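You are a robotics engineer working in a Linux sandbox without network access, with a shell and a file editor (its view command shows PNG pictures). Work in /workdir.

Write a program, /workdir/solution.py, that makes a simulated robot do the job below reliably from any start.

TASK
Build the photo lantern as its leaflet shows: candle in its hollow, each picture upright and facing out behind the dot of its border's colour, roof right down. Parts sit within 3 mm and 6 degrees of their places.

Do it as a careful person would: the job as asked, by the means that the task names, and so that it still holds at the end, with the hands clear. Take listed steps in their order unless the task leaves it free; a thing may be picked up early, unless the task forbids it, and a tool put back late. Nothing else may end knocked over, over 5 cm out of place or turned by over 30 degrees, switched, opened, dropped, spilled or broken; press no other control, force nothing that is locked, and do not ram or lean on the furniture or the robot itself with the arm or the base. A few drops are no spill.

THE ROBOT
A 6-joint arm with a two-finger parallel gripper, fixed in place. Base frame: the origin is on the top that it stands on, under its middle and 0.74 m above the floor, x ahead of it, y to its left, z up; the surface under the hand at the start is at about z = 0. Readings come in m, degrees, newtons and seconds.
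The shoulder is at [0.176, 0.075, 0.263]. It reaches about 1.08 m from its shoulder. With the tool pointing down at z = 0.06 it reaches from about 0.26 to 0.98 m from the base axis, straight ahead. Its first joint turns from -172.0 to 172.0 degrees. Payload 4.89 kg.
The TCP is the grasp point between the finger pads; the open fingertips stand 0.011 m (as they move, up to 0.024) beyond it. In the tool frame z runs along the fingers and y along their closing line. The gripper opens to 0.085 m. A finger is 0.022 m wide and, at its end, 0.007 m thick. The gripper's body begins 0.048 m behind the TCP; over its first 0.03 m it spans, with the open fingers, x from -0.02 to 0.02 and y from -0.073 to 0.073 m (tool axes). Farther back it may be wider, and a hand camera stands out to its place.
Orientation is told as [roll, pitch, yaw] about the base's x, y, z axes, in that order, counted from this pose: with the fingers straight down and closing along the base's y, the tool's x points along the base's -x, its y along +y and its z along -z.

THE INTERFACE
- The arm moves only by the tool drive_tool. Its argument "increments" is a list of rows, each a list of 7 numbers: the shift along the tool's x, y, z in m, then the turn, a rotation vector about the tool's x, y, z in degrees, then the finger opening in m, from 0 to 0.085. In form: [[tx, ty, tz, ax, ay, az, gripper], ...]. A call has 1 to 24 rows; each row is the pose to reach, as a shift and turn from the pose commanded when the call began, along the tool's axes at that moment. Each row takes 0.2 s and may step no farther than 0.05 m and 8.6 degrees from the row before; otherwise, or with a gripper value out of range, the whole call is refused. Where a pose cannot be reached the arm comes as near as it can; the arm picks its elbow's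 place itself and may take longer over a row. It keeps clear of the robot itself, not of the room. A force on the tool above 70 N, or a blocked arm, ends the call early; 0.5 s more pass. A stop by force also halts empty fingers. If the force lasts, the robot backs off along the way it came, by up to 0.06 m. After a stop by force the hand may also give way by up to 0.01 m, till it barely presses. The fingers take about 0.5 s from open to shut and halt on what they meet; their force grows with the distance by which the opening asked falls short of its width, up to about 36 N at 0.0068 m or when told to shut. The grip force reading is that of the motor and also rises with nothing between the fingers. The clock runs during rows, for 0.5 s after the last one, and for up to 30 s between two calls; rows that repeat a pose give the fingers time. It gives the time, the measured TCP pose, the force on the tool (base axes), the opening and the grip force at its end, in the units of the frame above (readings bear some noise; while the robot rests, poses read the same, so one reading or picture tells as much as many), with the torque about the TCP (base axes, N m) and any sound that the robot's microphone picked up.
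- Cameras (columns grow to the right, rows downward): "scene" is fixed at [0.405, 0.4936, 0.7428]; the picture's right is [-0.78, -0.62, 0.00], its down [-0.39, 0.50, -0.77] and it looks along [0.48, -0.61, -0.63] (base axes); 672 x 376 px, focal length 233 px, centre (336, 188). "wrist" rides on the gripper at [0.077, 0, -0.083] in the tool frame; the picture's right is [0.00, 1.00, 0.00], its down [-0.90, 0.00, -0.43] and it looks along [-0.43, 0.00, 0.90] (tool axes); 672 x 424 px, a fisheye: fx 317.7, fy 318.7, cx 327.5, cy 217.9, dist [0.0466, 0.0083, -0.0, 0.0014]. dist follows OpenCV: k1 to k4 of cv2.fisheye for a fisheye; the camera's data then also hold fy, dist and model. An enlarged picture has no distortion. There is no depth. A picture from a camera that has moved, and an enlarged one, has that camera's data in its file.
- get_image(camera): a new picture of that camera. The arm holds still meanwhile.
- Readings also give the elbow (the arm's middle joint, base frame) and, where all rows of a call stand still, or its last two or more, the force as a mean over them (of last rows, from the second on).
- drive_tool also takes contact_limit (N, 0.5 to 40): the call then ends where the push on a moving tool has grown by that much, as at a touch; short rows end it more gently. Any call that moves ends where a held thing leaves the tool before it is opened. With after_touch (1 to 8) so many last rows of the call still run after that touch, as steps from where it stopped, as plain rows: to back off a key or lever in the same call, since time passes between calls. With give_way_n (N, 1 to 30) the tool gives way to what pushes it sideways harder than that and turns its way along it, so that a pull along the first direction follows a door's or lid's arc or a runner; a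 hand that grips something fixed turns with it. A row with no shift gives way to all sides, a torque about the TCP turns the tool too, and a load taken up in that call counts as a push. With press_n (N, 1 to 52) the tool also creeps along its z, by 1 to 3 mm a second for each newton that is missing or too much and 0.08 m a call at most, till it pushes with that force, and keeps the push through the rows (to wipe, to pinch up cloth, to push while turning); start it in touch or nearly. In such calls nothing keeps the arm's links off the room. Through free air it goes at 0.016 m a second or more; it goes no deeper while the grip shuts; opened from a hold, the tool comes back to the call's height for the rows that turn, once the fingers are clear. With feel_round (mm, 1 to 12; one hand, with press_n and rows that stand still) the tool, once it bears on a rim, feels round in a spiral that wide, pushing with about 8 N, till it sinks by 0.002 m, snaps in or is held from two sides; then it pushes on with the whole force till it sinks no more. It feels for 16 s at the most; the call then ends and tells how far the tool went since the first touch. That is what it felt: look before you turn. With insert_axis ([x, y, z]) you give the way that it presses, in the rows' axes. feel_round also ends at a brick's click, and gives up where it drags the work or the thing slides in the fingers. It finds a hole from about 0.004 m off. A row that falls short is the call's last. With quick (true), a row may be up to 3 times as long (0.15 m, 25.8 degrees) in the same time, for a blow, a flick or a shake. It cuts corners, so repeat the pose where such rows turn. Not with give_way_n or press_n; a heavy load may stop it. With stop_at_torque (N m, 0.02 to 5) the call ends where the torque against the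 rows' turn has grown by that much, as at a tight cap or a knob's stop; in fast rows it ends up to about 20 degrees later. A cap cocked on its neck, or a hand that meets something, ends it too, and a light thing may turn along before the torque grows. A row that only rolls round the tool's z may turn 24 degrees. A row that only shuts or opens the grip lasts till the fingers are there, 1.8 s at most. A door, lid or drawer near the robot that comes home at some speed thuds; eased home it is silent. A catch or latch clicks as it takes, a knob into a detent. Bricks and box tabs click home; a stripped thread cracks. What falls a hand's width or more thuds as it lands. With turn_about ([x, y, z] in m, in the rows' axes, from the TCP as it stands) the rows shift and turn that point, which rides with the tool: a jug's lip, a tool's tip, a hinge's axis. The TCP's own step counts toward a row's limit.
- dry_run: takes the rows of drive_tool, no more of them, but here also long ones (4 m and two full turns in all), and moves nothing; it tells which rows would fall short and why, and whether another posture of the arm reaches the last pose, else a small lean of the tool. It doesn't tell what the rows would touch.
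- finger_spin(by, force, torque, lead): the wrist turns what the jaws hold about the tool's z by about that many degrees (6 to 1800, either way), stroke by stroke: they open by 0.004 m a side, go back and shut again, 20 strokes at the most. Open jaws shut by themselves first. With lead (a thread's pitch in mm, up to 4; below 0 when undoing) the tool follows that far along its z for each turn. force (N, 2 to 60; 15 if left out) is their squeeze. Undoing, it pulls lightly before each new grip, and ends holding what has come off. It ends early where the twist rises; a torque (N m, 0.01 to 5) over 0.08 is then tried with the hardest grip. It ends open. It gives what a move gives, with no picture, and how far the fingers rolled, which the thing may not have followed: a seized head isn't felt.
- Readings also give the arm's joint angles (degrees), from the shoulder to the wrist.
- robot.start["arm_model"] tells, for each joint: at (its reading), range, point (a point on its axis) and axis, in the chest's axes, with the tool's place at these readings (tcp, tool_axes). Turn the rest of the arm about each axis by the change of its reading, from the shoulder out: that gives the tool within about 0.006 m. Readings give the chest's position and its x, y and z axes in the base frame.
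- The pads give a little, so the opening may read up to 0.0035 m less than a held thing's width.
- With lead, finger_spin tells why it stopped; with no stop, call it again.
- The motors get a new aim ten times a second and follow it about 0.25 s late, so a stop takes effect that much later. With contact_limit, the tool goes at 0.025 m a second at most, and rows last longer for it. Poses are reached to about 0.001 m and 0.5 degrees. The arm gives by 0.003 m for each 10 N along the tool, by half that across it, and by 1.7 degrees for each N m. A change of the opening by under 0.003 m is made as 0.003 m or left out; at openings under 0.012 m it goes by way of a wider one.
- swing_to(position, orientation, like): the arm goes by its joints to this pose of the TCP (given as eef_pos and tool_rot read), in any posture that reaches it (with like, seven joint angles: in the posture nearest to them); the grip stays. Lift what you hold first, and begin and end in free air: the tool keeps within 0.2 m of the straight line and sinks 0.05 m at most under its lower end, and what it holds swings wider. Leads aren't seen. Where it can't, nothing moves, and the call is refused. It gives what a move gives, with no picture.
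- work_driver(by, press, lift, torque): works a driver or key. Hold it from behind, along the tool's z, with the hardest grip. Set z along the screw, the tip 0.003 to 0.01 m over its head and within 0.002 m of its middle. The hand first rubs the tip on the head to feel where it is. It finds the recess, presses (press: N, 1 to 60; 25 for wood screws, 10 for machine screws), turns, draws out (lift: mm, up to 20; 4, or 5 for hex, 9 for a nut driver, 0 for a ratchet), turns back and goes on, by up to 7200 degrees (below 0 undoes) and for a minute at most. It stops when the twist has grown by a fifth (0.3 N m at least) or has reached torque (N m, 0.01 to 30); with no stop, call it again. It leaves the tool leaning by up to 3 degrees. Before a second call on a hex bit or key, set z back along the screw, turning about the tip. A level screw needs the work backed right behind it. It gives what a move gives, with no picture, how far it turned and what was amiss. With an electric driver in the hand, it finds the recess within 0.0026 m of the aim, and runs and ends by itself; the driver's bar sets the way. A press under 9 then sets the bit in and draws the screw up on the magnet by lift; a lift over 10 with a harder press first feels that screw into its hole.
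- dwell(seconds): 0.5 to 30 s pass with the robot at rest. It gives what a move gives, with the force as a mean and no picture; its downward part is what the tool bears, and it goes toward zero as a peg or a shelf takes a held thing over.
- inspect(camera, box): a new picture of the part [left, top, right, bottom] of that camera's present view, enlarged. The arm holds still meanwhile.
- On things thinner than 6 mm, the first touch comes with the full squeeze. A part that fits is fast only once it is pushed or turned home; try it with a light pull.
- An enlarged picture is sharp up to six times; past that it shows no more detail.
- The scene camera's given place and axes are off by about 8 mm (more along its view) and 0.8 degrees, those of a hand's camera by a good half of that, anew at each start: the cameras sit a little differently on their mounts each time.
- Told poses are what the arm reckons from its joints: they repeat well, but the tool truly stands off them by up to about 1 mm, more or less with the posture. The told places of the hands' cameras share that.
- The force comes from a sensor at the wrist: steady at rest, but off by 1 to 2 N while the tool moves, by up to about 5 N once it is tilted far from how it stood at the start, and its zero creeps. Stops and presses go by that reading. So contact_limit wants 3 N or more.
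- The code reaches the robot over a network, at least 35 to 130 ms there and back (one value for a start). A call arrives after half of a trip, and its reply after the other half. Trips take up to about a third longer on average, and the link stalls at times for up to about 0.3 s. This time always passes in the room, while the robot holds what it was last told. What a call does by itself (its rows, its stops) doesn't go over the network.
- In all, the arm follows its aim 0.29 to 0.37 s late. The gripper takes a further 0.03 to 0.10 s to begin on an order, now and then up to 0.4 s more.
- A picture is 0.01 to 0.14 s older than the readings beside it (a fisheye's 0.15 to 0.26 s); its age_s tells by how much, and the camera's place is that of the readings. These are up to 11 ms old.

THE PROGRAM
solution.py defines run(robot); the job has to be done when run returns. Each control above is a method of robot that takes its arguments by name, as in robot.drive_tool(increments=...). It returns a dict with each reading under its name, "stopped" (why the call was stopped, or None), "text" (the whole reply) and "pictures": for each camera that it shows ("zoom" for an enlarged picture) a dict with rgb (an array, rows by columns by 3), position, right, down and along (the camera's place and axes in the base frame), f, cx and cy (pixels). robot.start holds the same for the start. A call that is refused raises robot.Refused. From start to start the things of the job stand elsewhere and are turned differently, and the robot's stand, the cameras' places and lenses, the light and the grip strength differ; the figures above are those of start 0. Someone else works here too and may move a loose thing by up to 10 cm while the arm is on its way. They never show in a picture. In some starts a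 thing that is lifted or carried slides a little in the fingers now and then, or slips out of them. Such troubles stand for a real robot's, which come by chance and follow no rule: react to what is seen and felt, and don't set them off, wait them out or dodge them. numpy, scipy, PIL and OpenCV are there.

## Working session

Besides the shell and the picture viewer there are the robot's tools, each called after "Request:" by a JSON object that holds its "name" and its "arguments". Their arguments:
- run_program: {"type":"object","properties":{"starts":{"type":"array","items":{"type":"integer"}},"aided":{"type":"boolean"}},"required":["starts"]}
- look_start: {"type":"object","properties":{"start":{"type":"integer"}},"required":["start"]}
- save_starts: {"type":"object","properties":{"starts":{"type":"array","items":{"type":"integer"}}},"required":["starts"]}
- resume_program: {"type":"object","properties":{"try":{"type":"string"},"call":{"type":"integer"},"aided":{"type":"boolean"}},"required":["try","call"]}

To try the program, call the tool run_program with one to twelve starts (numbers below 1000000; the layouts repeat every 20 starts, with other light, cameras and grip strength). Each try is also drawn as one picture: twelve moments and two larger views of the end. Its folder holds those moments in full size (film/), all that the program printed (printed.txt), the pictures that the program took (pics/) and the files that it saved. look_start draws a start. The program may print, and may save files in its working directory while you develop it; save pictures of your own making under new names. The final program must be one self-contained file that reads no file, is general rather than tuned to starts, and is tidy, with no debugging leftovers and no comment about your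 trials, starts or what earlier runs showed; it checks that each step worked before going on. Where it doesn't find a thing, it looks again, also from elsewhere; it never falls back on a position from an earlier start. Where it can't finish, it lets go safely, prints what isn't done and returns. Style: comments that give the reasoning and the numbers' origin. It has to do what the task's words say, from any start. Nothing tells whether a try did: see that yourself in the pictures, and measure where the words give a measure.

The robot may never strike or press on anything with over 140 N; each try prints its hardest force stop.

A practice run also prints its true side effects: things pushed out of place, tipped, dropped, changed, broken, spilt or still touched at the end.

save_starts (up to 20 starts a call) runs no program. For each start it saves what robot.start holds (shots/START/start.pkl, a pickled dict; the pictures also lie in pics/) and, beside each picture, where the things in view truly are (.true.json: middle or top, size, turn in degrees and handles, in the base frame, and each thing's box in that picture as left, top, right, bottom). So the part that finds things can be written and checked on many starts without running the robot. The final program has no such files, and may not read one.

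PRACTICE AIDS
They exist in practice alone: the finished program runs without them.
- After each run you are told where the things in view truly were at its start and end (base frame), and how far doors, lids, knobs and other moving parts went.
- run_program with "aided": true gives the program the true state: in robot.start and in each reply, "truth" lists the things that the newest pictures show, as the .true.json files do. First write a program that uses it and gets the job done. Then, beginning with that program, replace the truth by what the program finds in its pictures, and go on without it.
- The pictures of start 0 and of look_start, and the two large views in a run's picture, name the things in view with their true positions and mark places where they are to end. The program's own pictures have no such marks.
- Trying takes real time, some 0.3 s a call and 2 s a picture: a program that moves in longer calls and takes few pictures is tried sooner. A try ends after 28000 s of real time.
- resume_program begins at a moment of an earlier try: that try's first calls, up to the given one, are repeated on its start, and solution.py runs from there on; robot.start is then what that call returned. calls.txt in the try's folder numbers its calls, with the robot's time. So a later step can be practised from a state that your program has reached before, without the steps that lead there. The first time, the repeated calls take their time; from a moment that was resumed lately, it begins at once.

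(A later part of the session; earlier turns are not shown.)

Request:
{"name": "run_program", "arguments": {"starts": [5,3], "aided": true}}

```text
start 5: the program crashed; ended at 1344 s after 1251 calls; force stops 0; side effects: none; picture: runs/036_start5/film.png
truly, at the start (base frame, m): plaster lantern base middle [0.391, -0.32, 0.022], turned 102.0 degrees; battery candle middle [0.597, -0.258, 0.027], turned -43.0 degrees; grooved post middle [0.776, -0.378, 0.073], turned 180.0 degrees; grooved post middle [0.722, -0.378, 0.073], turned 180.0 degrees; grooved post middle [0.668, -0.378, 0.073], turned 180.0 degrees; grooved post middle [0.614, -0.378, 0.073], turned 180.0 degrees; lake pane middle [0.135, -0.416, 0.058], turned 180.0 degrees; sunset pane middle [0.255, -0.416, 0.058], turned 180.0 degrees; daisy pane middle [0.255, -0.301, 0.058], turned 180.0 degrees; poppy pane middle [0.135, -0.301, 0.058], turned 180.0 degrees; lantern roof middle [0.695, -0.253, 0.043], turned 180.0 degrees; photo lantern project board middle [0.44, -0.333, 0.013], turned 180.0 degrees
truly, at the end (base frame, m): plaster lantern base middle [0.391, -0.32, 0.022], turned 102.0 degrees; battery candle middle [0.391, -0.32, 0.047], turned -90.0 degrees; grooved post middle [0.357, -0.368, 0.085], turned 102.0 degrees; grooved post middle [0.427, -0.271, 0.086], turned -168.0 degrees; grooved post middle [0.439, -0.35, 0.085], turned 102.0 degrees; grooved post middle [0.34, -0.29, 0.085], turned -168.0 degrees; lake pane middle [0.348, -0.329, 0.084], turned -77.0 degrees; sunset pane middle [0.4, -0.359, 0.084], turned 12.0 degrees; daisy pane middle [0.385, -0.279, 0.092], turned -169.0 degrees; poppy pane middle [0.135, -0.304, 0.058], turned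 180.0 degrees; lantern roof middle [0.695, -0.253, 0.043], turned 180.0 degrees; photo lantern project board middle [0.44, -0.333, 0.013], turned 180.0 degrees; photo lantern leaflet middle [0.386, -0.624, 0.133], turned 179.0 degrees
base isn't where it was
the arm didn't get there (the held thing left the tool)
the green pane isn't in the fingers
the base is nowhere to be seen
Traceback (most recent call last):
  File "solution.py", line 1773, in run
    globals().get('experiment',_run)(robot)
    ~~~~~~~~~~~~~~~~~~~~~~~~~~~~~~~~^^^^^^^
  File "solution.py", line 1656, in run
    while to_do and persist(lambda: builder.install(to_do[0]), builder.regroup, 5):
                    ~~~~~~~^^^^^^^^^^^^^^^^^^^^^^^^^^^^^^^^^^^^^^^^^^^^^^^^^^^^^^^
  File "solution.py", line 1646, in persist
    mend()
    ~~~~^^
  File "solution.py", line 1748, in g
    try: r=f(self,*a,**k)
           ~^^^^^^^^^^^^^
  File "solution.py", line 1625, in regroup
    self.find_base()
    ~~~~~~~~~~~~~~^^
  File "solution.py", line 1748, in g
    try: r=f(self,*a,**k)
           ~^^^^^^^^^^^^^
  File "solution.py", line 1125, in find_base
    any(self.visit(hand_down(*here[:2, 3], SURVEY_Z, yaw_of(here) + spin)) for spin in (80, 120))
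    ~~~^^^^^^^^^^^^^^^^^^^^^^^^^^^^^^^^^^^^^^^^^^^^^^^^^^^^^^^^^^^^^^^^^^^^^^^^^^^^^^^^^^^^^^^^^^
  File "solution.py", line 1125, in <genexpr>
    any(self.visit(hand_down(*here[:2, 3], SURVEY_Z, yaw_of(here) + spin)) for spin in (80, 120))
        ~~~~~~~~~~^^^^^^^^^^^^^^^^^^^^^^^^^^^^^^^^^^^^^^^^^^^^^^^^^^^^^^^^
  File "solution.py", line 1092, in visit
    clear = self.mat is None or min(self.room(tool, self.arm.opening)) > 0.01
                                    ~~~~~~~~~^^^^^^^^^^^^^^^^^^^^^^^^
  File "solution.py", line 1057, in room
    return (min(gap(shape, pose) for shape, pose in self.things(but) if shape is not PLATE),
                                                    ~~~~~~~~~~~^^^^^
  File "solution.py", line 1046, in things
    return [(BASE, self.base), (PLATE, shift())] + holders + self.other_parts(but)
                                                             ~~~~~~~~~~~~~~~~^^^^^
  File "solution.py", line 1040, in other_parts
    poses = [(part, part.pose if part.built is None else self.base @ part.built) for part in self.parts]
                                                         ~~~~~~~~~~^~~~~~~~~~~~
ValueError: matmul: Input operand 0 does not have enough dimensions (has 0, gufunc core with signature (n?,k),(k,m?)->(n?,m?) requires 1)

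start 3: the program ran to its end; ended at 1551 s after 4030 calls; force stops 1, the hardest at 130 N; side effects: none; picture: runs/036_start3/film.png
truly, at the start (base frame, m): plaster lantern base middle [0.574, -0.001, 0.022], turned -178.0 degrees; battery candle middle [0.543, 0.182, 0.027], turned -144.0 degrees; grooved post middle [0.749, 0.213, 0.073], turned -135.0 degrees; grooved post middle [0.711, 0.175, 0.073], turned -135.0 degrees; grooved post middle [0.672, 0.136, 0.073], turned -135.0 degrees; grooved post middle [0.634, 0.098, 0.073], turned -135.0 degrees; lake pane middle [0.323, -0.268, 0.058], turned -135.0 degrees; sunset pane middle [0.408, -0.183, 0.058], turned -135.0 degrees; daisy pane middle [0.326, -0.101, 0.058], turned -135.0 degrees; poppy pane middle [0.241, -0.186, 0.058], turned -135.0 degrees; lantern roof middle [0.641, 0.227, 0.043], turned -126.0 degrees; photo lantern leaflet middle [0.643, -0.245, 0.133], turned -135.0 degrees; photo lantern project board middle [0.479, 0.007, 0.013], turned -135.0 degrees
truly, at the end (base frame, m): plaster lantern base middle [0.574, -0.001, 0.022], turned -178.0 degrees; battery candle middle [0.574, -0.002, 0.047], turned 170.0 degrees; grooved post middle [0.613, 0.04, 0.085], turned -88.0 degrees; grooved post middle [0.533, 0.037, 0.085], turned -88.0 degrees; grooved post middle [0.616, -0.04, 0.085], turned -178.0 degrees; grooved post middle [0.536, -0.043, 0.085], turned -179.0 degrees; lake pane middle [0.576, -0.042, 0.084], turned 2.0 degrees; sunset pane middle [0.614, -0.001, 0.084], turned 92.0 degrees; daisy pane middle [0.535, -0.002, 0.084], turned -88.0 degrees; poppy pane middle [0.201, -0.147, 0.019], turned -135.0 degrees; lantern roof middle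 [0.641, 0.227, 0.043], turned -125.0 degrees; photo lantern project board middle [0.479, 0.007, 0.013], turned -135.0 degrees
the arm didn't get there (the held thing left the tool)
the candle isn't in the fingers
the arm didn't get there (the held thing left the tool)
the post 1 isn't in the fingers
the arm didn't get there (the held thing left the tool)
the post 2 isn't in the fingers
the arm didn't get there (stopped in row 6: the force on the tool passed its limit at 130 N (the readings are from after the stop); the commanded pose is now the measured one)
the arm didn't get there (the held thing left the tool)
the post 3 isn't in the fingers
the arm didn't get there (the held thing left the tool)
the arm didn't get there (the held thing left the tool)
the blue pane isn't in the fingers
the orange pane isn't where it was
the arm didn't get there (the held thing left the tool)
the orange pane isn't in the fingers
the arm didn't get there (the held thing left the tool)
the green pane isn't in the fingers
the arm didn't get there (the held thing left the tool)
the red pane isn't in the fingers
the red pane can't be got at
the red pane can't be got at
the red pane can't be got at
the red pane can't be got at
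Not done: red pane, roof
```

```bash
cd /workdir; cat > dev/st.sh <<'E'
#!/bin/bash
# st.sh RUN... : short story of drops and recoveries
for r in "$@"; do for d in /workdir/runs/$r*; do echo "=== $(basename $d): $(tail -1 $d/printed.txt)"
grep "DROPPED\|TROUBLE in \(install\|park\|regroup\)\|true minus\|  true \|-> False\|-> True\|lay_out \|press_home\|short of\|left the tool \|feel_round\|hand lean [1-9][0-9]\|TRUTH moved.*base" $d/log.txt | grep -v "TROUBLE.*left the tool\|TROUBLE in lay" | sed 's/array//g; s/  */ /g; s/-> (.*hand lean/-> hand lean/; s/, .z., .*//; s/!! TROUBLE in install/!!/; s/drive .* stopped in row/REAL SLIP row/' | awk '{k=$0; sub(/^ *[0-9.]+ /,"",k)} k!=p{print} {p=k}' | cut -c1-130; done; done
E
chmod +x dev/st.sh; dev/st.sh 036
```

```text
=== 036_start3: Not done: red pane, roof
 99.0 ## DROPPED candle at [574.54 -2.2 79.11]
 130.1 ## DROPPED post 1 at [547.14 -30.53 264.94]
 181.9 -> True ('centre', ([546.19, -30.79, 96.24]), 'lean 0.2'
 181.9 true minus belief [-0.19 -0.21 -0.24] yaw -178.0 tilt 0
 240.8 ## DROPPED post 2 at [672.3 136.8 300. ]
 291.3 -> False None
 291.3 true [([0.749, 0.213, 0.073], 0), ([0.711, 0.175, 0.073], 0), ([0.673, 0.137, 0.073], 0), ([0.536, -0.043, 0.085], 0)]
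 303.4 -> False None
 303.4 true [([0.749, 0.213, 0.073], 0), ([0.711, 0.175, 0.073], 0), ([0.673, 0.137, 0.073], 0), ([0.536, -0.043, 0.085], 0)]
 308.1 !! the arm didn't get there (stopped in row 6: the force on the tool passed its limit at 130 N (the readings are from after
 359.4 -> True ('centre', ([673.02, 136.83, 69.79]), 'lean 0.9'
 359.4 true minus belief [-0.02 0.17 3.21] yaw -138.0 tilt 0
 421.4 ## DROPPED post 3 at [612.8 39.85 157.67]
 472.5 -> True ('centre', ([689.8 , 58.89, 15.76]), 'lean 90.0'
 472.5 true minus belief [0.2 0.11 0.24] yaw -53.0 tilt 90
 472.5 lay_out post 3 
 472.5 -> hand lean 38')
 521.2 -> True ('centre', ([394.98, 62.37, 16.26]), 'lean 89.8'
 521.2 true minus belief [ 0.02 0.63 -0.26] yaw 143.0 tilt 90
 521.2 -> hand lean 38')
 593.8 ## DROPPED post 4 at [533. 37.15 149.88]
 637.0 ## DROPPED blue pane at [ 363.13 -227.05 299.67]
 689.1 -> False None
 689.1 true [([0.367, -0.236, 0.074], 10)]
 698.3 -> True ('centre', ([ 367.2 , -235.81, 73.81]), 'lean 9.9'
 698.3 true minus belief [-0.2 -0.19 0.19] yaw -114.0 tilt 10
 698.3 -> hand lean 10')
 742.7 !! the orange pane isn't where it was at [ 482.4 -260.1 299.6]
 792.4 -> True ('centre', ([ 410.42, -186.38, 58.45]), 'lean 3.7'
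 792.4 true minus belief [ 0.58 0.38 -0.45] yaw -135.0 tilt 4
 814.9 ## DROPPED orange pane at [ 414.5 -188.8 300. ]
 870.7 -> True ('centre', ([ 445.66, -220.83, 17.28]), 'lean 102.3'
 870.7 true minus belief [ 0.34 -0.17 0.72] yaw -135.0 tilt 103
 870.7 lay_out orange pane 
 870.7 -> hand lean 52')
 870.7 -> hand lean 12')
 919.6 -> True ('centre', ([395.32, 62.64, 9.95]), 'lean 90.3'
 919.6 true minus belief [0.68 0.36 0.05] yaw -30.0 tilt 90
 919.6 -> hand lean 52')
 993.6 ## DROPPED green pane at [450.96 -43.99 299.79]
1049.4 -> True ('centre', ([490.72, -93.34, 10.4 ]), 'lean 89.9'
1049.4 true minus belief [ 0.28 0.34 -0.4 ] yaw -132.0 tilt 90
1049.4 lay_out green pane 
1049.4 -> hand lean 52')
1049.4 -> hand lean 30')
1099.3 -> True ('centre', ([396.4 , 62.69, 9.91]), 'lean 90.4'
1099.3 true minus belief [-0.4 0.31 0.09] yaw -29.0 tilt 90
1099.3 -> hand lean 52')
1144.7 -> hand lean 24')
1166.2 ## DROPPED red pane at [ 240. -182.1 266.56]
1221.6 -> True ('centre', ([ 200.95, -146.38, 18.22]), 'lean 99.5'
1221.6 true minus belief [ 0.05 -0.62 0.78] yaw -135.0 tilt 100
1221.6 lay_out red pane 
1221.6 -> hand lean 52')
1221.6 !! the red pane can't be got at at [ 227.1 -181.6 240. ]
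1318.1 -> True ('centre', ([ 200.73, -146.29, 17.44]), 'lean 99.3'
1318.1 true minus belief [ 0.27 -0.71 1.56] yaw -135.0 tilt 100
1318.1 lay_out red pane 
1318.1 -> hand lean 52')
1318.1 !! the red pane can't be got at at [ 227.4 -182.6 240.5]
1411.1 -> True ('centre', ([ 201.19, -146.57, 19.23]), 'lean 99.6'
1411.1 true minus belief [-0.19 -0.43 -0.23] yaw -135.0 tilt 100
1411.1 lay_out red pane 
1411.1 -> hand lean 52')
1411.1 !! the red pane can't be got at at [ 227.2 -181. 240.4]
1507.3 -> True ('centre', ([ 201.13, -146.24, 18.89]), 'lean 99.3'
1507.3 true minus belief [-0.13 -0.76 0.11] yaw -135.0 tilt 100
1507.3 lay_out red pane 
1507.3 -> hand lean 52')
1507.3 !! the red pane can't be got at at [ 227.7 -182.3 240.3]
=== 036_start5: ValueError: matmul: Input operand 0 does not have enough dimensions (has 0, gufunc core with signature (n?,k),(k,m?)->(n?,m?) requires 1)
 99.4 ## DROPPED candle at [ 390.06 -319.45 225.62]
 127.2 ## DROPPED post 1 at [ 613.6 -377.4 300. ]
 178.9 -> True ('centre', ([ 602.79, -378.89, 73.47]), 'lean 10.5'
 178.9 true minus belief [ 1.21 -0.11 0.53] yaw -180.0 tilt 11
 178.9 -> hand lean 11')
 238.1 ## DROPPED post 2 at [ 664.21 -370.76 300.65]
 286.9 -> True ('centre', ([ 741.03, -413.42, 23.7 ]), 'lean 81.1'
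 286.9 true minus belief [0.97 0.42 1.3 ] yaw -90.0 tilt 99
 286.9 lay_out post 2 
 286.9 -> hand lean 38')
 348.0 -> True ('centre', ([ 535.87, -230.2 , 16.85]), 'lean 89.9'
 348.0 true minus belief [ 1.13 0.2 -0.85] yaw 155.0 tilt 90
 348.0 -> hand lean 38')
 366.3 !! the post 2 isn't in the fingers at [ 554.5 -261. 37.1]
 420.8 -> True ('centre', ([ 500.84, -293.76, 16.08]), 'lean 90.1'
 420.8 true minus belief [ 1.16 0.76 -0.08] yaw 159.0 tilt 90
 420.8 -> hand lean 52')
 500.0 ## DROPPED post 3 at [ 422.45 -339.87 230.1 ]
 551.2 -> True ('centre', ([ 423.61, -341.31, 94.88]), 'lean 0.6'
 551.2 true minus belief [ 1.39 -0.69 1.12] yaw 102.0 tilt 0
 591.3 !! the post 4 isn't where it was at [ 719.8 -266.8 299.9]
 639.1 -> True ('centre', ([ 731.93, -378.21, 72.14]), 'lean 11.8'
 639.1 true minus belief [1.07 0.21 0.86] yaw 180.0 tilt 11
 639.1 -> hand lean 12')
 666.4 ## DROPPED post 4 at [ 411.51 -286.49 265.23]
 718.4 -> True ('centre', ([ 489.37, -259.52, 15.67]), 'lean 89.6'
 718.4 true minus belief [1.63 0.52 0.33] yaw 140.0 tilt 90
 718.4 -> hand lean 45')
 742.1 REAL SLIP row 6: the held thing left the tool []
 798.5 -> True ('centre', ([ 490.28, -257.29, 16.31]), 'lean 89.8'
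 798.5 true minus belief [ 1.72 0.29 -0.31] yaw -30.0 tilt 90
 798.5 -> hand lean 45')
 873.8 ## DROPPED blue pane at [ 230.47 -380.33 300.11]
 925.5 -> True ('centre', ([ 213.09, -409.82, 66.68]), 'lean 33.3'
 925.5 true minus belief [ 0.91 -0.18 0.32] yaw -147.0 tilt 33
 925.5 -> hand lean 33')
 975.5 !! the orange pane isn't where it was at [ 252. -524. 300.3]
1026.2 -> True ('centre', ([ 254.11, -420.04, 59.77]), 'lean 4.1'
1026.2 true minus belief [ 1.89 0.04 -1.77] yaw 180.0 tilt 4
1053.5 ## DROPPED orange pane at [ 289.36 -407.31 300.46]
1105.0 -> True ('centre', ([ 322.1 , -424. , 21.94]), 'lean 100.2'
1105.0 true minus belief [ 1.9 -1. 0.06] yaw -118.0 tilt 100
1105.0 -> hand lean 48')
1127.7 REAL SLIP row 5: the held thing left the tool []
1186.5 -> True ('centre', ([ 332.07, -433.66, 20.34]), 'lean 101.8'
1186.5 true minus belief [ 1.93 -0.34 -0.34] yaw -119.0 tilt 102
1186.5 -> hand lean 50')
1217.6 !! the base isn't where it was at [ 399.7 -363.2 299.7]
1276.0 ## DROPPED green pane at [ 382.42 -280.19 252.6 ]
1343.6 !! TROUBLE in regroup the base is nowhere to be seen at [ 435.4 -382.6 379.9]
```

```bash
cd /workdir; ls; wc -l src/*; cat src/10_geom.py src/20_shapes.py src/30_view.py
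```

```text
bak
dev
pics
runs
shots
solution.py
src
start0
view
   93 src/10_geom.py
  187 src/20_shapes.py
  155 src/30_view.py
  217 src/35_paint.py
  138 src/40_arm.py
   53 src/50_camera.py
  163 src/60_parts.py
  345 src/70_look.py
  308 src/80_build.py
 1659 total
import functools
import itertools
from collections import namedtuple

import cv2
import numpy as np
from scipy.optimize import least_squares
from scipy.spatial.transform import Rotation

MM = 0.001


class Trouble(Exception):
    """A step went wrong in a way that another attempt may mend."""


# ---------------------------------------------------------------------------------------------
# Poses are 4 x 4 matrices in metres; turns are rotation vectors in degrees.
# ---------------------------------------------------------------------------------------------

def shift(x=0.0, y=0.0, z=0.0):
    T = np.eye(4)
    T[:3, 3] = x, y, z
    return T


def turn(x=0.0, y=0.0, z=0.0):
    T = np.eye(4)
    T[:3, :3] = Rotation.from_rotvec([x, y, z], degrees=True).as_matrix()
    return T


def from_steps(steps):
    """Pose (or stack of poses) from six numbers each: a shift in mm and a turn in degrees."""
    steps = np.asarray(steps, float)
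    T = np.zeros(steps.shape[:-1] + (4, 4))
    T[..., :3, :3] = Rotation.from_rotvec(steps[..., 3:], degrees=True).as_matrix()
    T[..., :3, 3] = steps[..., :3] * MM
    T[..., 3, 3] = 1
    return T


def to_steps(T):
    return np.r_[T[:3, 3] / MM, Rotation.from_matrix(T[:3, :3]).as_rotvec(degrees=True)]


def between(A, B):
    """Pose B in the axes of pose A."""
    return np.linalg.inv(A) @ B


def carry(T, points):
    return np.asarray(points, float) @ T[:3, :3].T + T[:3, 3]


def carry_all(poses, points):
    """The points at each of a stack of poses."""
    return points @ poses[:, :3, :3].transpose(0, 2, 1) + poses[:, None, :3, 3]


def heading(T):
    """Direction of a pose's x axis, seen from above, in degrees."""
    return np.degrees(np.arctan2(T[1, 0], T[0, 0]))


def lean(T):
    """Angle between a pose's z axis and the vertical, in degrees."""
    return np.degrees(np.arccos(np.clip(T[2, 2], -1, 1)))


def upright(T):
    return shift(*T[:3, 3]) @ turn(z=heading(T))


def at_height(T, z):
    return shift(z=z - T[2, 3]) @ T


def wrap(angle, period=360.0):
    return (angle + period / 2) % period - period / 2


def norm(v, axis=None):
    return np.linalg.norm(v, axis=axis)


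DOWN = turn(y=180)      # the tool's axes when its told orientation is [0, 0, 0]


def hand_down(x, y, z, yaw):
    return shift(x, y, z) @ turn(z=yaw) @ DOWN


# ---------------------------------------------------------------------------------------------
# The kit, as measured in enlarged pictures (mm in the shapes, m in the constants).
# ---------------------------------------------------------------------------------------------

class Shape:
    """A part as the cameras see it: points on its edges, and convex solids that hide things."""

    def __init__(self):
        self.points, self.tangents = np.zeros((0, 3)), np.zeros((0, 3))
        self.normals, self.offsets = np.zeros((0, 3)), np.zeros(0)      # the solids' faces
        self.firsts = []        # where each solid's faces begin

    def add(self, points, tangents):
        self.points = np.vstack([self.points, points * MM])
        self.tangents = np.vstack([self.tangents, tangents])

    def solid(self, normals, offsets):
        self.firsts.append(len(self.offsets))
        self.normals, self.offsets = np.vstack([self.normals, normals]), np.r_[self.offsets, offsets * MM]

    def line(self, a, b, count):
        a, b = np.array(a, float), np.array(b, float)
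        along = (np.arange(count)[:, None] + 0.75) / (count + 0.5)      # keeps off the corners
        self.add(a + (b - a) * along, np.tile((b - a) / norm(b - a), (count, 1)))

    def square(self, x, y, z, half, count):
        corners = [(x + i * half, y + j * half, z) for i, j in CORNERS]
        for a, b in zip(corners, corners[1:] + corners[:1]):
            self.line(a, b, count)

    def circle(self, x, y, z, radius, count):
        a = np.arange(count) * 2 * np.pi / count
        c, s, zero = np.cos(a), np.sin(a), np.zeros(count)
        self.add(np.c_[x + radius * c, y + radius * s, z + zero], np.c_[-s, c, zero])

    def box(self, low, high, counts=(0, 0, 0)):
        """A solid box, with so many points on each of its edges along x, y and z."""
        low, high = np.minimum(low, high).astype(float), np.maximum(low, high).astype(float)
        self.solid(np.vstack([np.eye(3), -np.eye(3)]), np.r_[high, -low])
        for axis, count in enumerate(counts):
            for a in itertools.product(*zip(low, high)):
                if count and a[axis] == low[axis]:
                    self.line(a, np.where(np.arange(3) == axis, high, a), count)

    def cylinder(self, radius, bottom, top):
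        a = np.arange(16) * np.pi / 8
        normals = np.vstack([np.c_[np.cos(a), np.sin(a), 0 * a], [[0, 0, 1], [0, 0, -1]]])
        self.solid(normals, np.r_[np.full(16, radius * 0.98), top, -bottom])

    def hides(self, pose, eye, points, margin):
        """Which points lie behind this shape, grown by the margin, as seen from the eye."""
        local = np.linalg.inv(pose)
        eye = carry(local, eye)
        speed = self.normals @ (carry(local, points) - eye).T + 1e-12
        reach = (self.offsets + margin - self.normals @ eye)[:, None] / speed
        enter = np.maximum.reduceat(np.where(speed < 0, reach, 0), self.firsts)
        leave = np.minimum.reduceat(np.where(speed > 0, reach, 1), self.firsts)
        return (enter < np.minimum(leave, 1)).any(0)

    def distance(self, pose, points):
        """How far the nearest of the points is from this shape, at the least."""
        beyond = self.normals @ carry(np.linalg.inv(pose), points).T - self.offsets[:, None]
        return np.maximum.reduceat(beyond, self.firsts).min(initial=np.inf)


CORNERS = [(1, 1), (-1, 1), (-1, -1), (1, -1)]
MAT_Z = 0.009           # top of the work mat
BASE_TOP = 0.035
RACK_TOP = 0.023
PITCH = 0.040           # the posts' holes, from the base's middle along both axes
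HOLLOW_DEPTH = 0.006
POST_BODY, TENON = 0.100, 0.011
PANE_HEIGHT = 0.098


def base_shape():
    """Origin in the middle of the top face."""
    s = Shape()
    s.box((-62, -62, -26), (62, 62, -1.5))      # a little low, so as not to hide what stands on it
    s.square(0, 0, 0, 62, 24)
    s.circle(0, 0, 0, 19.5, 24)
    for i, j in CORNERS:
        s.square(40 * i, 40 * j, 0, 4.76, 4)
        s.circle(26.25 * (i + j), 26.25 * (j - i), 0, 6.45, 12)
    return s


def post_shape():
    """Origin in the lower shoulder: four bars with 3.5 mm grooves between, 9 mm tenons."""
    s = Shape()
    for i, j in CORNERS:
        s.box((1.75 * i, 1.75 * j, 0), (7 * i, 7 * j, 100), (3, 3, 0))
        for x, y in (7, 7), (7, 1.75), (1.75, 7):
            s.line((x * i, y * j, 0), (x * i, y * j, 100), 16)
    s.box((-3.5, -3.5, 0), (3.5, 3.5, 100))
    for bottom, top in (-11, 0), (100, 111):
        s.box((-4.2, -4.2, bottom), (4.2, 4.2, top))
    for z in -10.4, 110.4:          # the tenons' edges are rounded by about 1 mm
        s.square(0, 0, z, 4.4, 3)
    return s


def pane_shape():
    """Origin in the middle of the lower edge; the picture faces +y."""
    s = Shape()
    s.box((-36, -1.5, 0), (36, 1.5, 98), (12, 6, 14))
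    for y, side in itertools.product((-1.5, 1.5), (-1, 1)):     # the border's inner edge, on both faces
        s.line((25.3 * side, y, 8.5), (25.3 * side, y, 89.5), 12)
        s.line((-25.3, y, 49 + 40.5 * side), (25.3, y, 49 + 40.5 * side), 8)
    return s


def candle_shape():
    s = Shape()
    s.cylinder(19, 0, 15.5)     # 16 mm high, less half of its bevel
    s.cylinder(4, 16, 35)
    s.circle(0, 0, 0, 19, 40)
    s.circle(0, 0, 15.5, 18.9, 40)
    return s


def roof_shape():
    """Origin in the middle of the underside: a slab, a low pyramid and a knob with a lip."""
    s = Shape()
    s.box((-54, -54, 0), (54, 54, 13.5), (24, 24, 4))
    s.cylinder(14, 13.5, 60)
    s.cylinder(16, 60, 64)
    s.circle(0, 0, 36, 14, 32)
    s.circle(0, 0, 64, 16, 32)
    return s


def block(half_x, half_y, bottom, top, counts=(8, 4, 0)):
    s = Shape()
    s.box((-half_x, -half_y, bottom), (half_x, half_y, top), counts)
    return s


def fingertip(opening):
    """How far the fingertips stand beyond the TCP: 11 mm when open, 24 mm when shut."""
    return 0.024 - 0.013 * (opening / 0.085) ** 2.3


@functools.lru_cache
def hand_shape(opening, camera=False):
    """The gripper in the tool's axes: pads, links and body; if asked, with the camera on its stalk."""
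    s = Shape()
    gap, tip = opening / 2 / MM, fingertip(opening) / MM
    boxes = [((-20, -45, -92), (20, 45, -48)), ((-38, -45, -200), (38, 45, -92)), ((-57, -22, -120), (-38, 22, -78))]
    boxes += [((60, -20, -110), (100, 20, -76)), ((38, -20, -125), (75, 20, -95))] * camera
    for side in 1, -1:
        boxes += [((-11, side * gap, tip - 40), (11, side * (gap + 8), tip)),
                  ((-14, side * (gap + 5), tip - 45), (14, side * (gap + 20), tip - 18)),
                  ((-20, side * (gap + 5), tip - 65), (20, side * min(75, gap + 42), tip - 42)),
                  ((-20, side * (gap + 5), -90), (20, side * 75, tip - 65))]
    for low, high in boxes:
        s.box(low, high, (2, 2, 3))
        s.add(np.array(list(itertools.product(*zip(low, high)))), np.zeros((8, 3)))
    return s


def wrist_points(tool):
    """Points along the three wrist housings, from the arm's model: the first joint's axis is at
    x = 0.06, and the last two axes cross 0.242 m behind the TCP, 0.134 m left of the forearm."""
    last = carry(tool, [0, 0, -0.242])
    out = last[:2] - [0.06, 0]
    angle = np.arctan2(out[1], out[0]) - np.arcsin(min(1, 0.134 / norm(out)))
    left = np.array([-np.sin(angle), np.cos(angle), 0])
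    back = np.cross(left, tool[:3, 2])
    middle = last + 0.1 * back / max(norm(back), 0.1)
    return np.vstack([np.linspace(last, middle, 3), np.linspace(middle, middle - 0.127 * left, 3)])


WRIST_RADIUS = 0.06
BASE, POST, PANE, CANDLE, ROOF = base_shape(), post_shape(), pane_shape(), candle_shape(), roof_shape()
RACK = block(27, 14, -14, -0.5)     # the stretch of the rack that is round one post
STAND = block(47.5, 14, 0, 16)
PLATE = block(151, 216, 67, 102, (0, 0, 0))     # the arm's foot, in the base frame; it overhangs the mat
MAT_HALF = np.array([0.38, 0.17])
# (shape, pose) in the mat's axes, with y toward the leaflet: the mat, the table, the leaflet that
# leans back by 27 degrees from just beyond the mat, and the wall behind it.
SURROUNDINGS = [(block(380, 170, 0, 9, (0, 0, 0)), shift()),
                (block(2000, 2000, -500, 0, (0, 0, 0)), shift()),
                (block(340, 150, 0, 300, (0, 0, 0)), shift(y=0.185) @ turn(x=-27) @ shift(y=0.15)),
                (block(2000, 500, 0, 2000, (0, 0, 0)), shift(y=0.39 + 0.5))]


# ---------------------------------------------------------------------------------------------
# Pictures, and fitting a shape's edges to them.
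# ---------------------------------------------------------------------------------------------

class View:
    """A picture with its camera's pose, and the (shape, pose) pairs that may block the view."""

    def __init__(self, picture, pose, blockers=(), tool=None):
        self.rgb = picture["rgb"].astype(np.float32)
        self.pose, self.eye, self.tool = pose, pose[:3, 3], tool
        self.blockers = list(blockers)
        self.focal = np.array([picture["f"], picture.get("fy", picture["f"])], float)
        self.centre = np.array([picture["cx"], picture["cy"]], float)
        self.dist = picture["dist"] if picture.get("model") == "fisheye" else None
        self.size = np.array(self.rgb.shape[1::-1])

    def project(self, points):
        v = (np.asarray(points) - self.eye) @ self.pose[:3, :3]
        if self.dist is None:
            return self.centre + self.focal * v[..., :2] / np.maximum(v[..., 2:], 1e-4)
        r = np.hypot(v[..., 0], v[..., 1]) + 1e-12
        angle = np.arctan2(r, v[..., 2])
        bent = angle * np.polyval([*self.dist[::-1], 1], angle ** 2)
        return self.centre + self.focal * v[..., :2] * (bent / r)[..., None]

    def scale(self, points):
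        """Pixels for each metre across the view at these points."""
        v = (np.asarray(points) - self.eye) @ self.pose[:3, :3]
        return self.focal[0] / (np.maximum(v[..., 2], 1e-4) if self.dist is None else norm(v, -1))

    def shows(self, points, others=(), margin=1.0 * MM):
        uv = self.project(points)
        seen = ((uv > 4) & (uv < self.size - 5)).all(-1)
        for shape, pose in self.blockers + list(others):
            seen &= ~shape.hides(pose, self.eye, points, margin)
        return seen

    def outline(self, shape, pose, others=()):
        """The shape's edge points that can be seen: their numbers, pixels and unit normals."""
        points = carry(pose, shape.points)
        uv = self.project(points)
        along = self.project(points + 1e-4 * shape.tangents @ pose[:3, :3].T) - uv
        length = norm(along, 1) + 1e-12
        seen = self.shows(points, others) & ~shape.hides(pose, self.eye, points, -0.03 * MM)
        seen &= length > 0.15e-4 * self.scale(points)       # not edges that point at the camera
        return np.flatnonzero(seen), uv[seen], (along[:, ::-1] * [1, -1] / length[:, None])[seen]


def sample(image, uv):
    """Bilinear look-up at pixel positions of any array shape."""
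    flat = uv.reshape(-1, 2).astype(np.float32)
    rows = -(-len(flat) // 4096)            # remap wants a grid with sides under 32767
    grid = np.resize(flat, (rows, min(len(flat), 4096), 2))
    got = cv2.remap(image, grid, None, cv2.INTER_LINEAR, borderMode=cv2.BORDER_REPLICATE)
    return got.reshape(-1, *image.shape[2:])[:len(flat)].reshape(uv.shape[:-1] + image.shape[2:])


EDGE_CONTRAST = 9.0     # colour step over two pixels (of 255) that stands clear of the grain


def nearest_edges(view, uv, normals, reach):
    """Offset in pixels along each normal to the best colour step, and whether there is one."""
    steps = np.arange(-np.ceil(reach) - 2, np.ceil(reach) + 2.1, 0.5)
    tangents = normals[:, ::-1] * [1, -1]
    line = uv[:, None] + normals[:, None] * steps[:, None]
    profile = np.mean([sample(view.rgb, line + k * tangents[:, None]) for k in (-2, -1, 0, 1, 2)], 0)
    change, steps = norm(profile[:, 4:] - profile[:, :-4], 2), steps[2:-2]
    left, middle, right = change[:, :-4], change[:, 2:-2], change[:, 4:]
    peak = (middle >= change[:, 1:-3]) & (middle >= change[:, 3:-1]) & (middle > EDGE_CONTRAST)
    merit = peak * np.sqrt(middle) * np.exp(-0.5 * (steps[2:-2] / reach) ** 2)
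    pick = np.arange(len(uv)), merit.argmax(1)
    bend = np.minimum(left[pick] - 2 * middle[pick] + right[pick], -1e-6)
    return steps[2:-2][pick[1]] + np.clip(0.5 * (left[pick] - right[pick]) / bend, -0.5, 0.5), peak[pick]


def nudged(guess, axes, steps):
    """The guess, moved by steps (mm and degrees) along and about the given axes."""
    return axes @ from_steps(steps) @ between(axes, guess)


def fit(view, shape, guess, spread, others=(), axes=None, reach=1.5 * MM):
    """Moves the guess till the shape's edges lie on the picture's edges.

    spread: how far the guess may be off, in mm and degrees, in its own axes or those given.
    Returns the pose and the share of the visible edge points that have an edge within a pixel,
    or within the 0.15 mm to which the shapes are right.
    """
    axes = guess if axes is None else axes
    spread = np.maximum(spread, 1e-3)
    x, share = np.zeros(6), 0.0
    for stage in 1, 0.6, 0.35, 0.2, 0.1, 0.1:
        pose = nudged(guess, axes, x)
        index, uv, normals = view.outline(shape, pose, others)
        if len(index) < 12:
            return guess, 0.0
        scale = view.scale(pose[:3, 3])
        close = max(1.0, 0.15 * MM * scale)
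        pixels = max(1.5 * close, stage * reach * scale)
        offset, ok = nearest_edges(view, uv, normals, pixels)
        share = np.mean(ok & (abs(offset) < close))
        points, goal = shape.points[index[ok]], ((uv * normals).sum(1) + offset)[ok]

        def misses(x):
            uv = view.project(carry(nudged(guess, axes, x), points))
            return ((uv * normals[ok]).sum(1) - goal) / (pixels / 4)

        for _ in range(4):      # Gauss-Newton with Cauchy weights, held by the guess's spread
            r = misses(x)
            J = np.array([misses(x + 1e-3 * e) - r for e in np.eye(6)]).T / 1e-3
            JW = J.T / (1 + r ** 2) / 4         # neighbouring points share much of their error
            x = x - np.linalg.solve(JW @ J + np.diag(spread ** -2.0), JW @ r + x / spread ** 2)
    return nudged(guess, axes, x), share


def match(view, shape, guesses, limits, spread, others=(), axes=None):
    """Like fit, from farther off: first tries every step within the limits (mm and degrees)."""
    # Steps of 1 mm, or of the turn that moves the farthest point so far; a few thousand at most.
    pivot = guesses[0] if axes is None else axes
    lever = norm(carry(between(pivot, guesses[0]), shape.points) * [1, 1, limits[3] + limits[4] > 0], 1).max()
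    steps = np.repeat([1.0, np.degrees(MM / lever)], 3)
    coarse = 1.0
    while np.prod(2 * (limits // (steps * coarse)) + 1) > 8000:
        coarse *= 1.15
    ticks = [np.arange(-(limit // step), limit // step + 1) * step for limit, step in zip(limits, steps * coarse)]
    moves = np.stack(np.meshgrid(*ticks), -1).reshape(-1, 6)
    width = max(1.0, 0.45 * coarse * MM * view.scale(guesses[0][:3, 3]))
    soft = cv2.GaussianBlur(view.rgb, (0, 0), 0.7 * width)
    ranked = []
    for guess in guesses:
        index, _, normals = view.outline(shape, guess, others)
        if len(index) >= 12:
            poses = nudged(guess, guess if axes is None else axes, moves)
            uv = view.project(carry_all(poses, shape.points[index]))
            change = norm(sample(soft, uv + width * normals) - sample(soft, uv - width * normals), -1)
            merit = (change / (change + 2 * EDGE_CONTRAST)).mean(1)
            ranked += [(merit[k], poses[k]) for k in np.argsort(-merit)[:4]]
    starts = [guesses[0]] + [pose for _, pose in sorted(ranked, key=lambda r: -r[0])[:4]]
    fits = [fit(view, shape, start, spread, others, axes, coarse * 1.2 * MM) for start in starts]
    return max(fits, key=lambda f: f[1])


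def disagreement(view, shape, seen, pose):
    """How far the shape's points at this pose are, in the picture, from where it was seen (mm)."""
    gap = view.project(carry(pose, shape.points)) - view.project(carry(seen, shape.points))
    return gap.ravel() / view.scale(seen[:3, 3]) / MM


def triangulate(fits, shape):
    """The pose that best suits (view, pose, share) fits, each of which is vague in depth."""
    def misses(x):
        return np.concatenate([share ** 2 * disagreement(view, shape, seen, first @ from_steps(x))
                               for view, seen, share in fits])

    first = fits[0][1]
    return first @ from_steps(least_squares(misses, np.zeros(6), loss="soft_l1").x)
```

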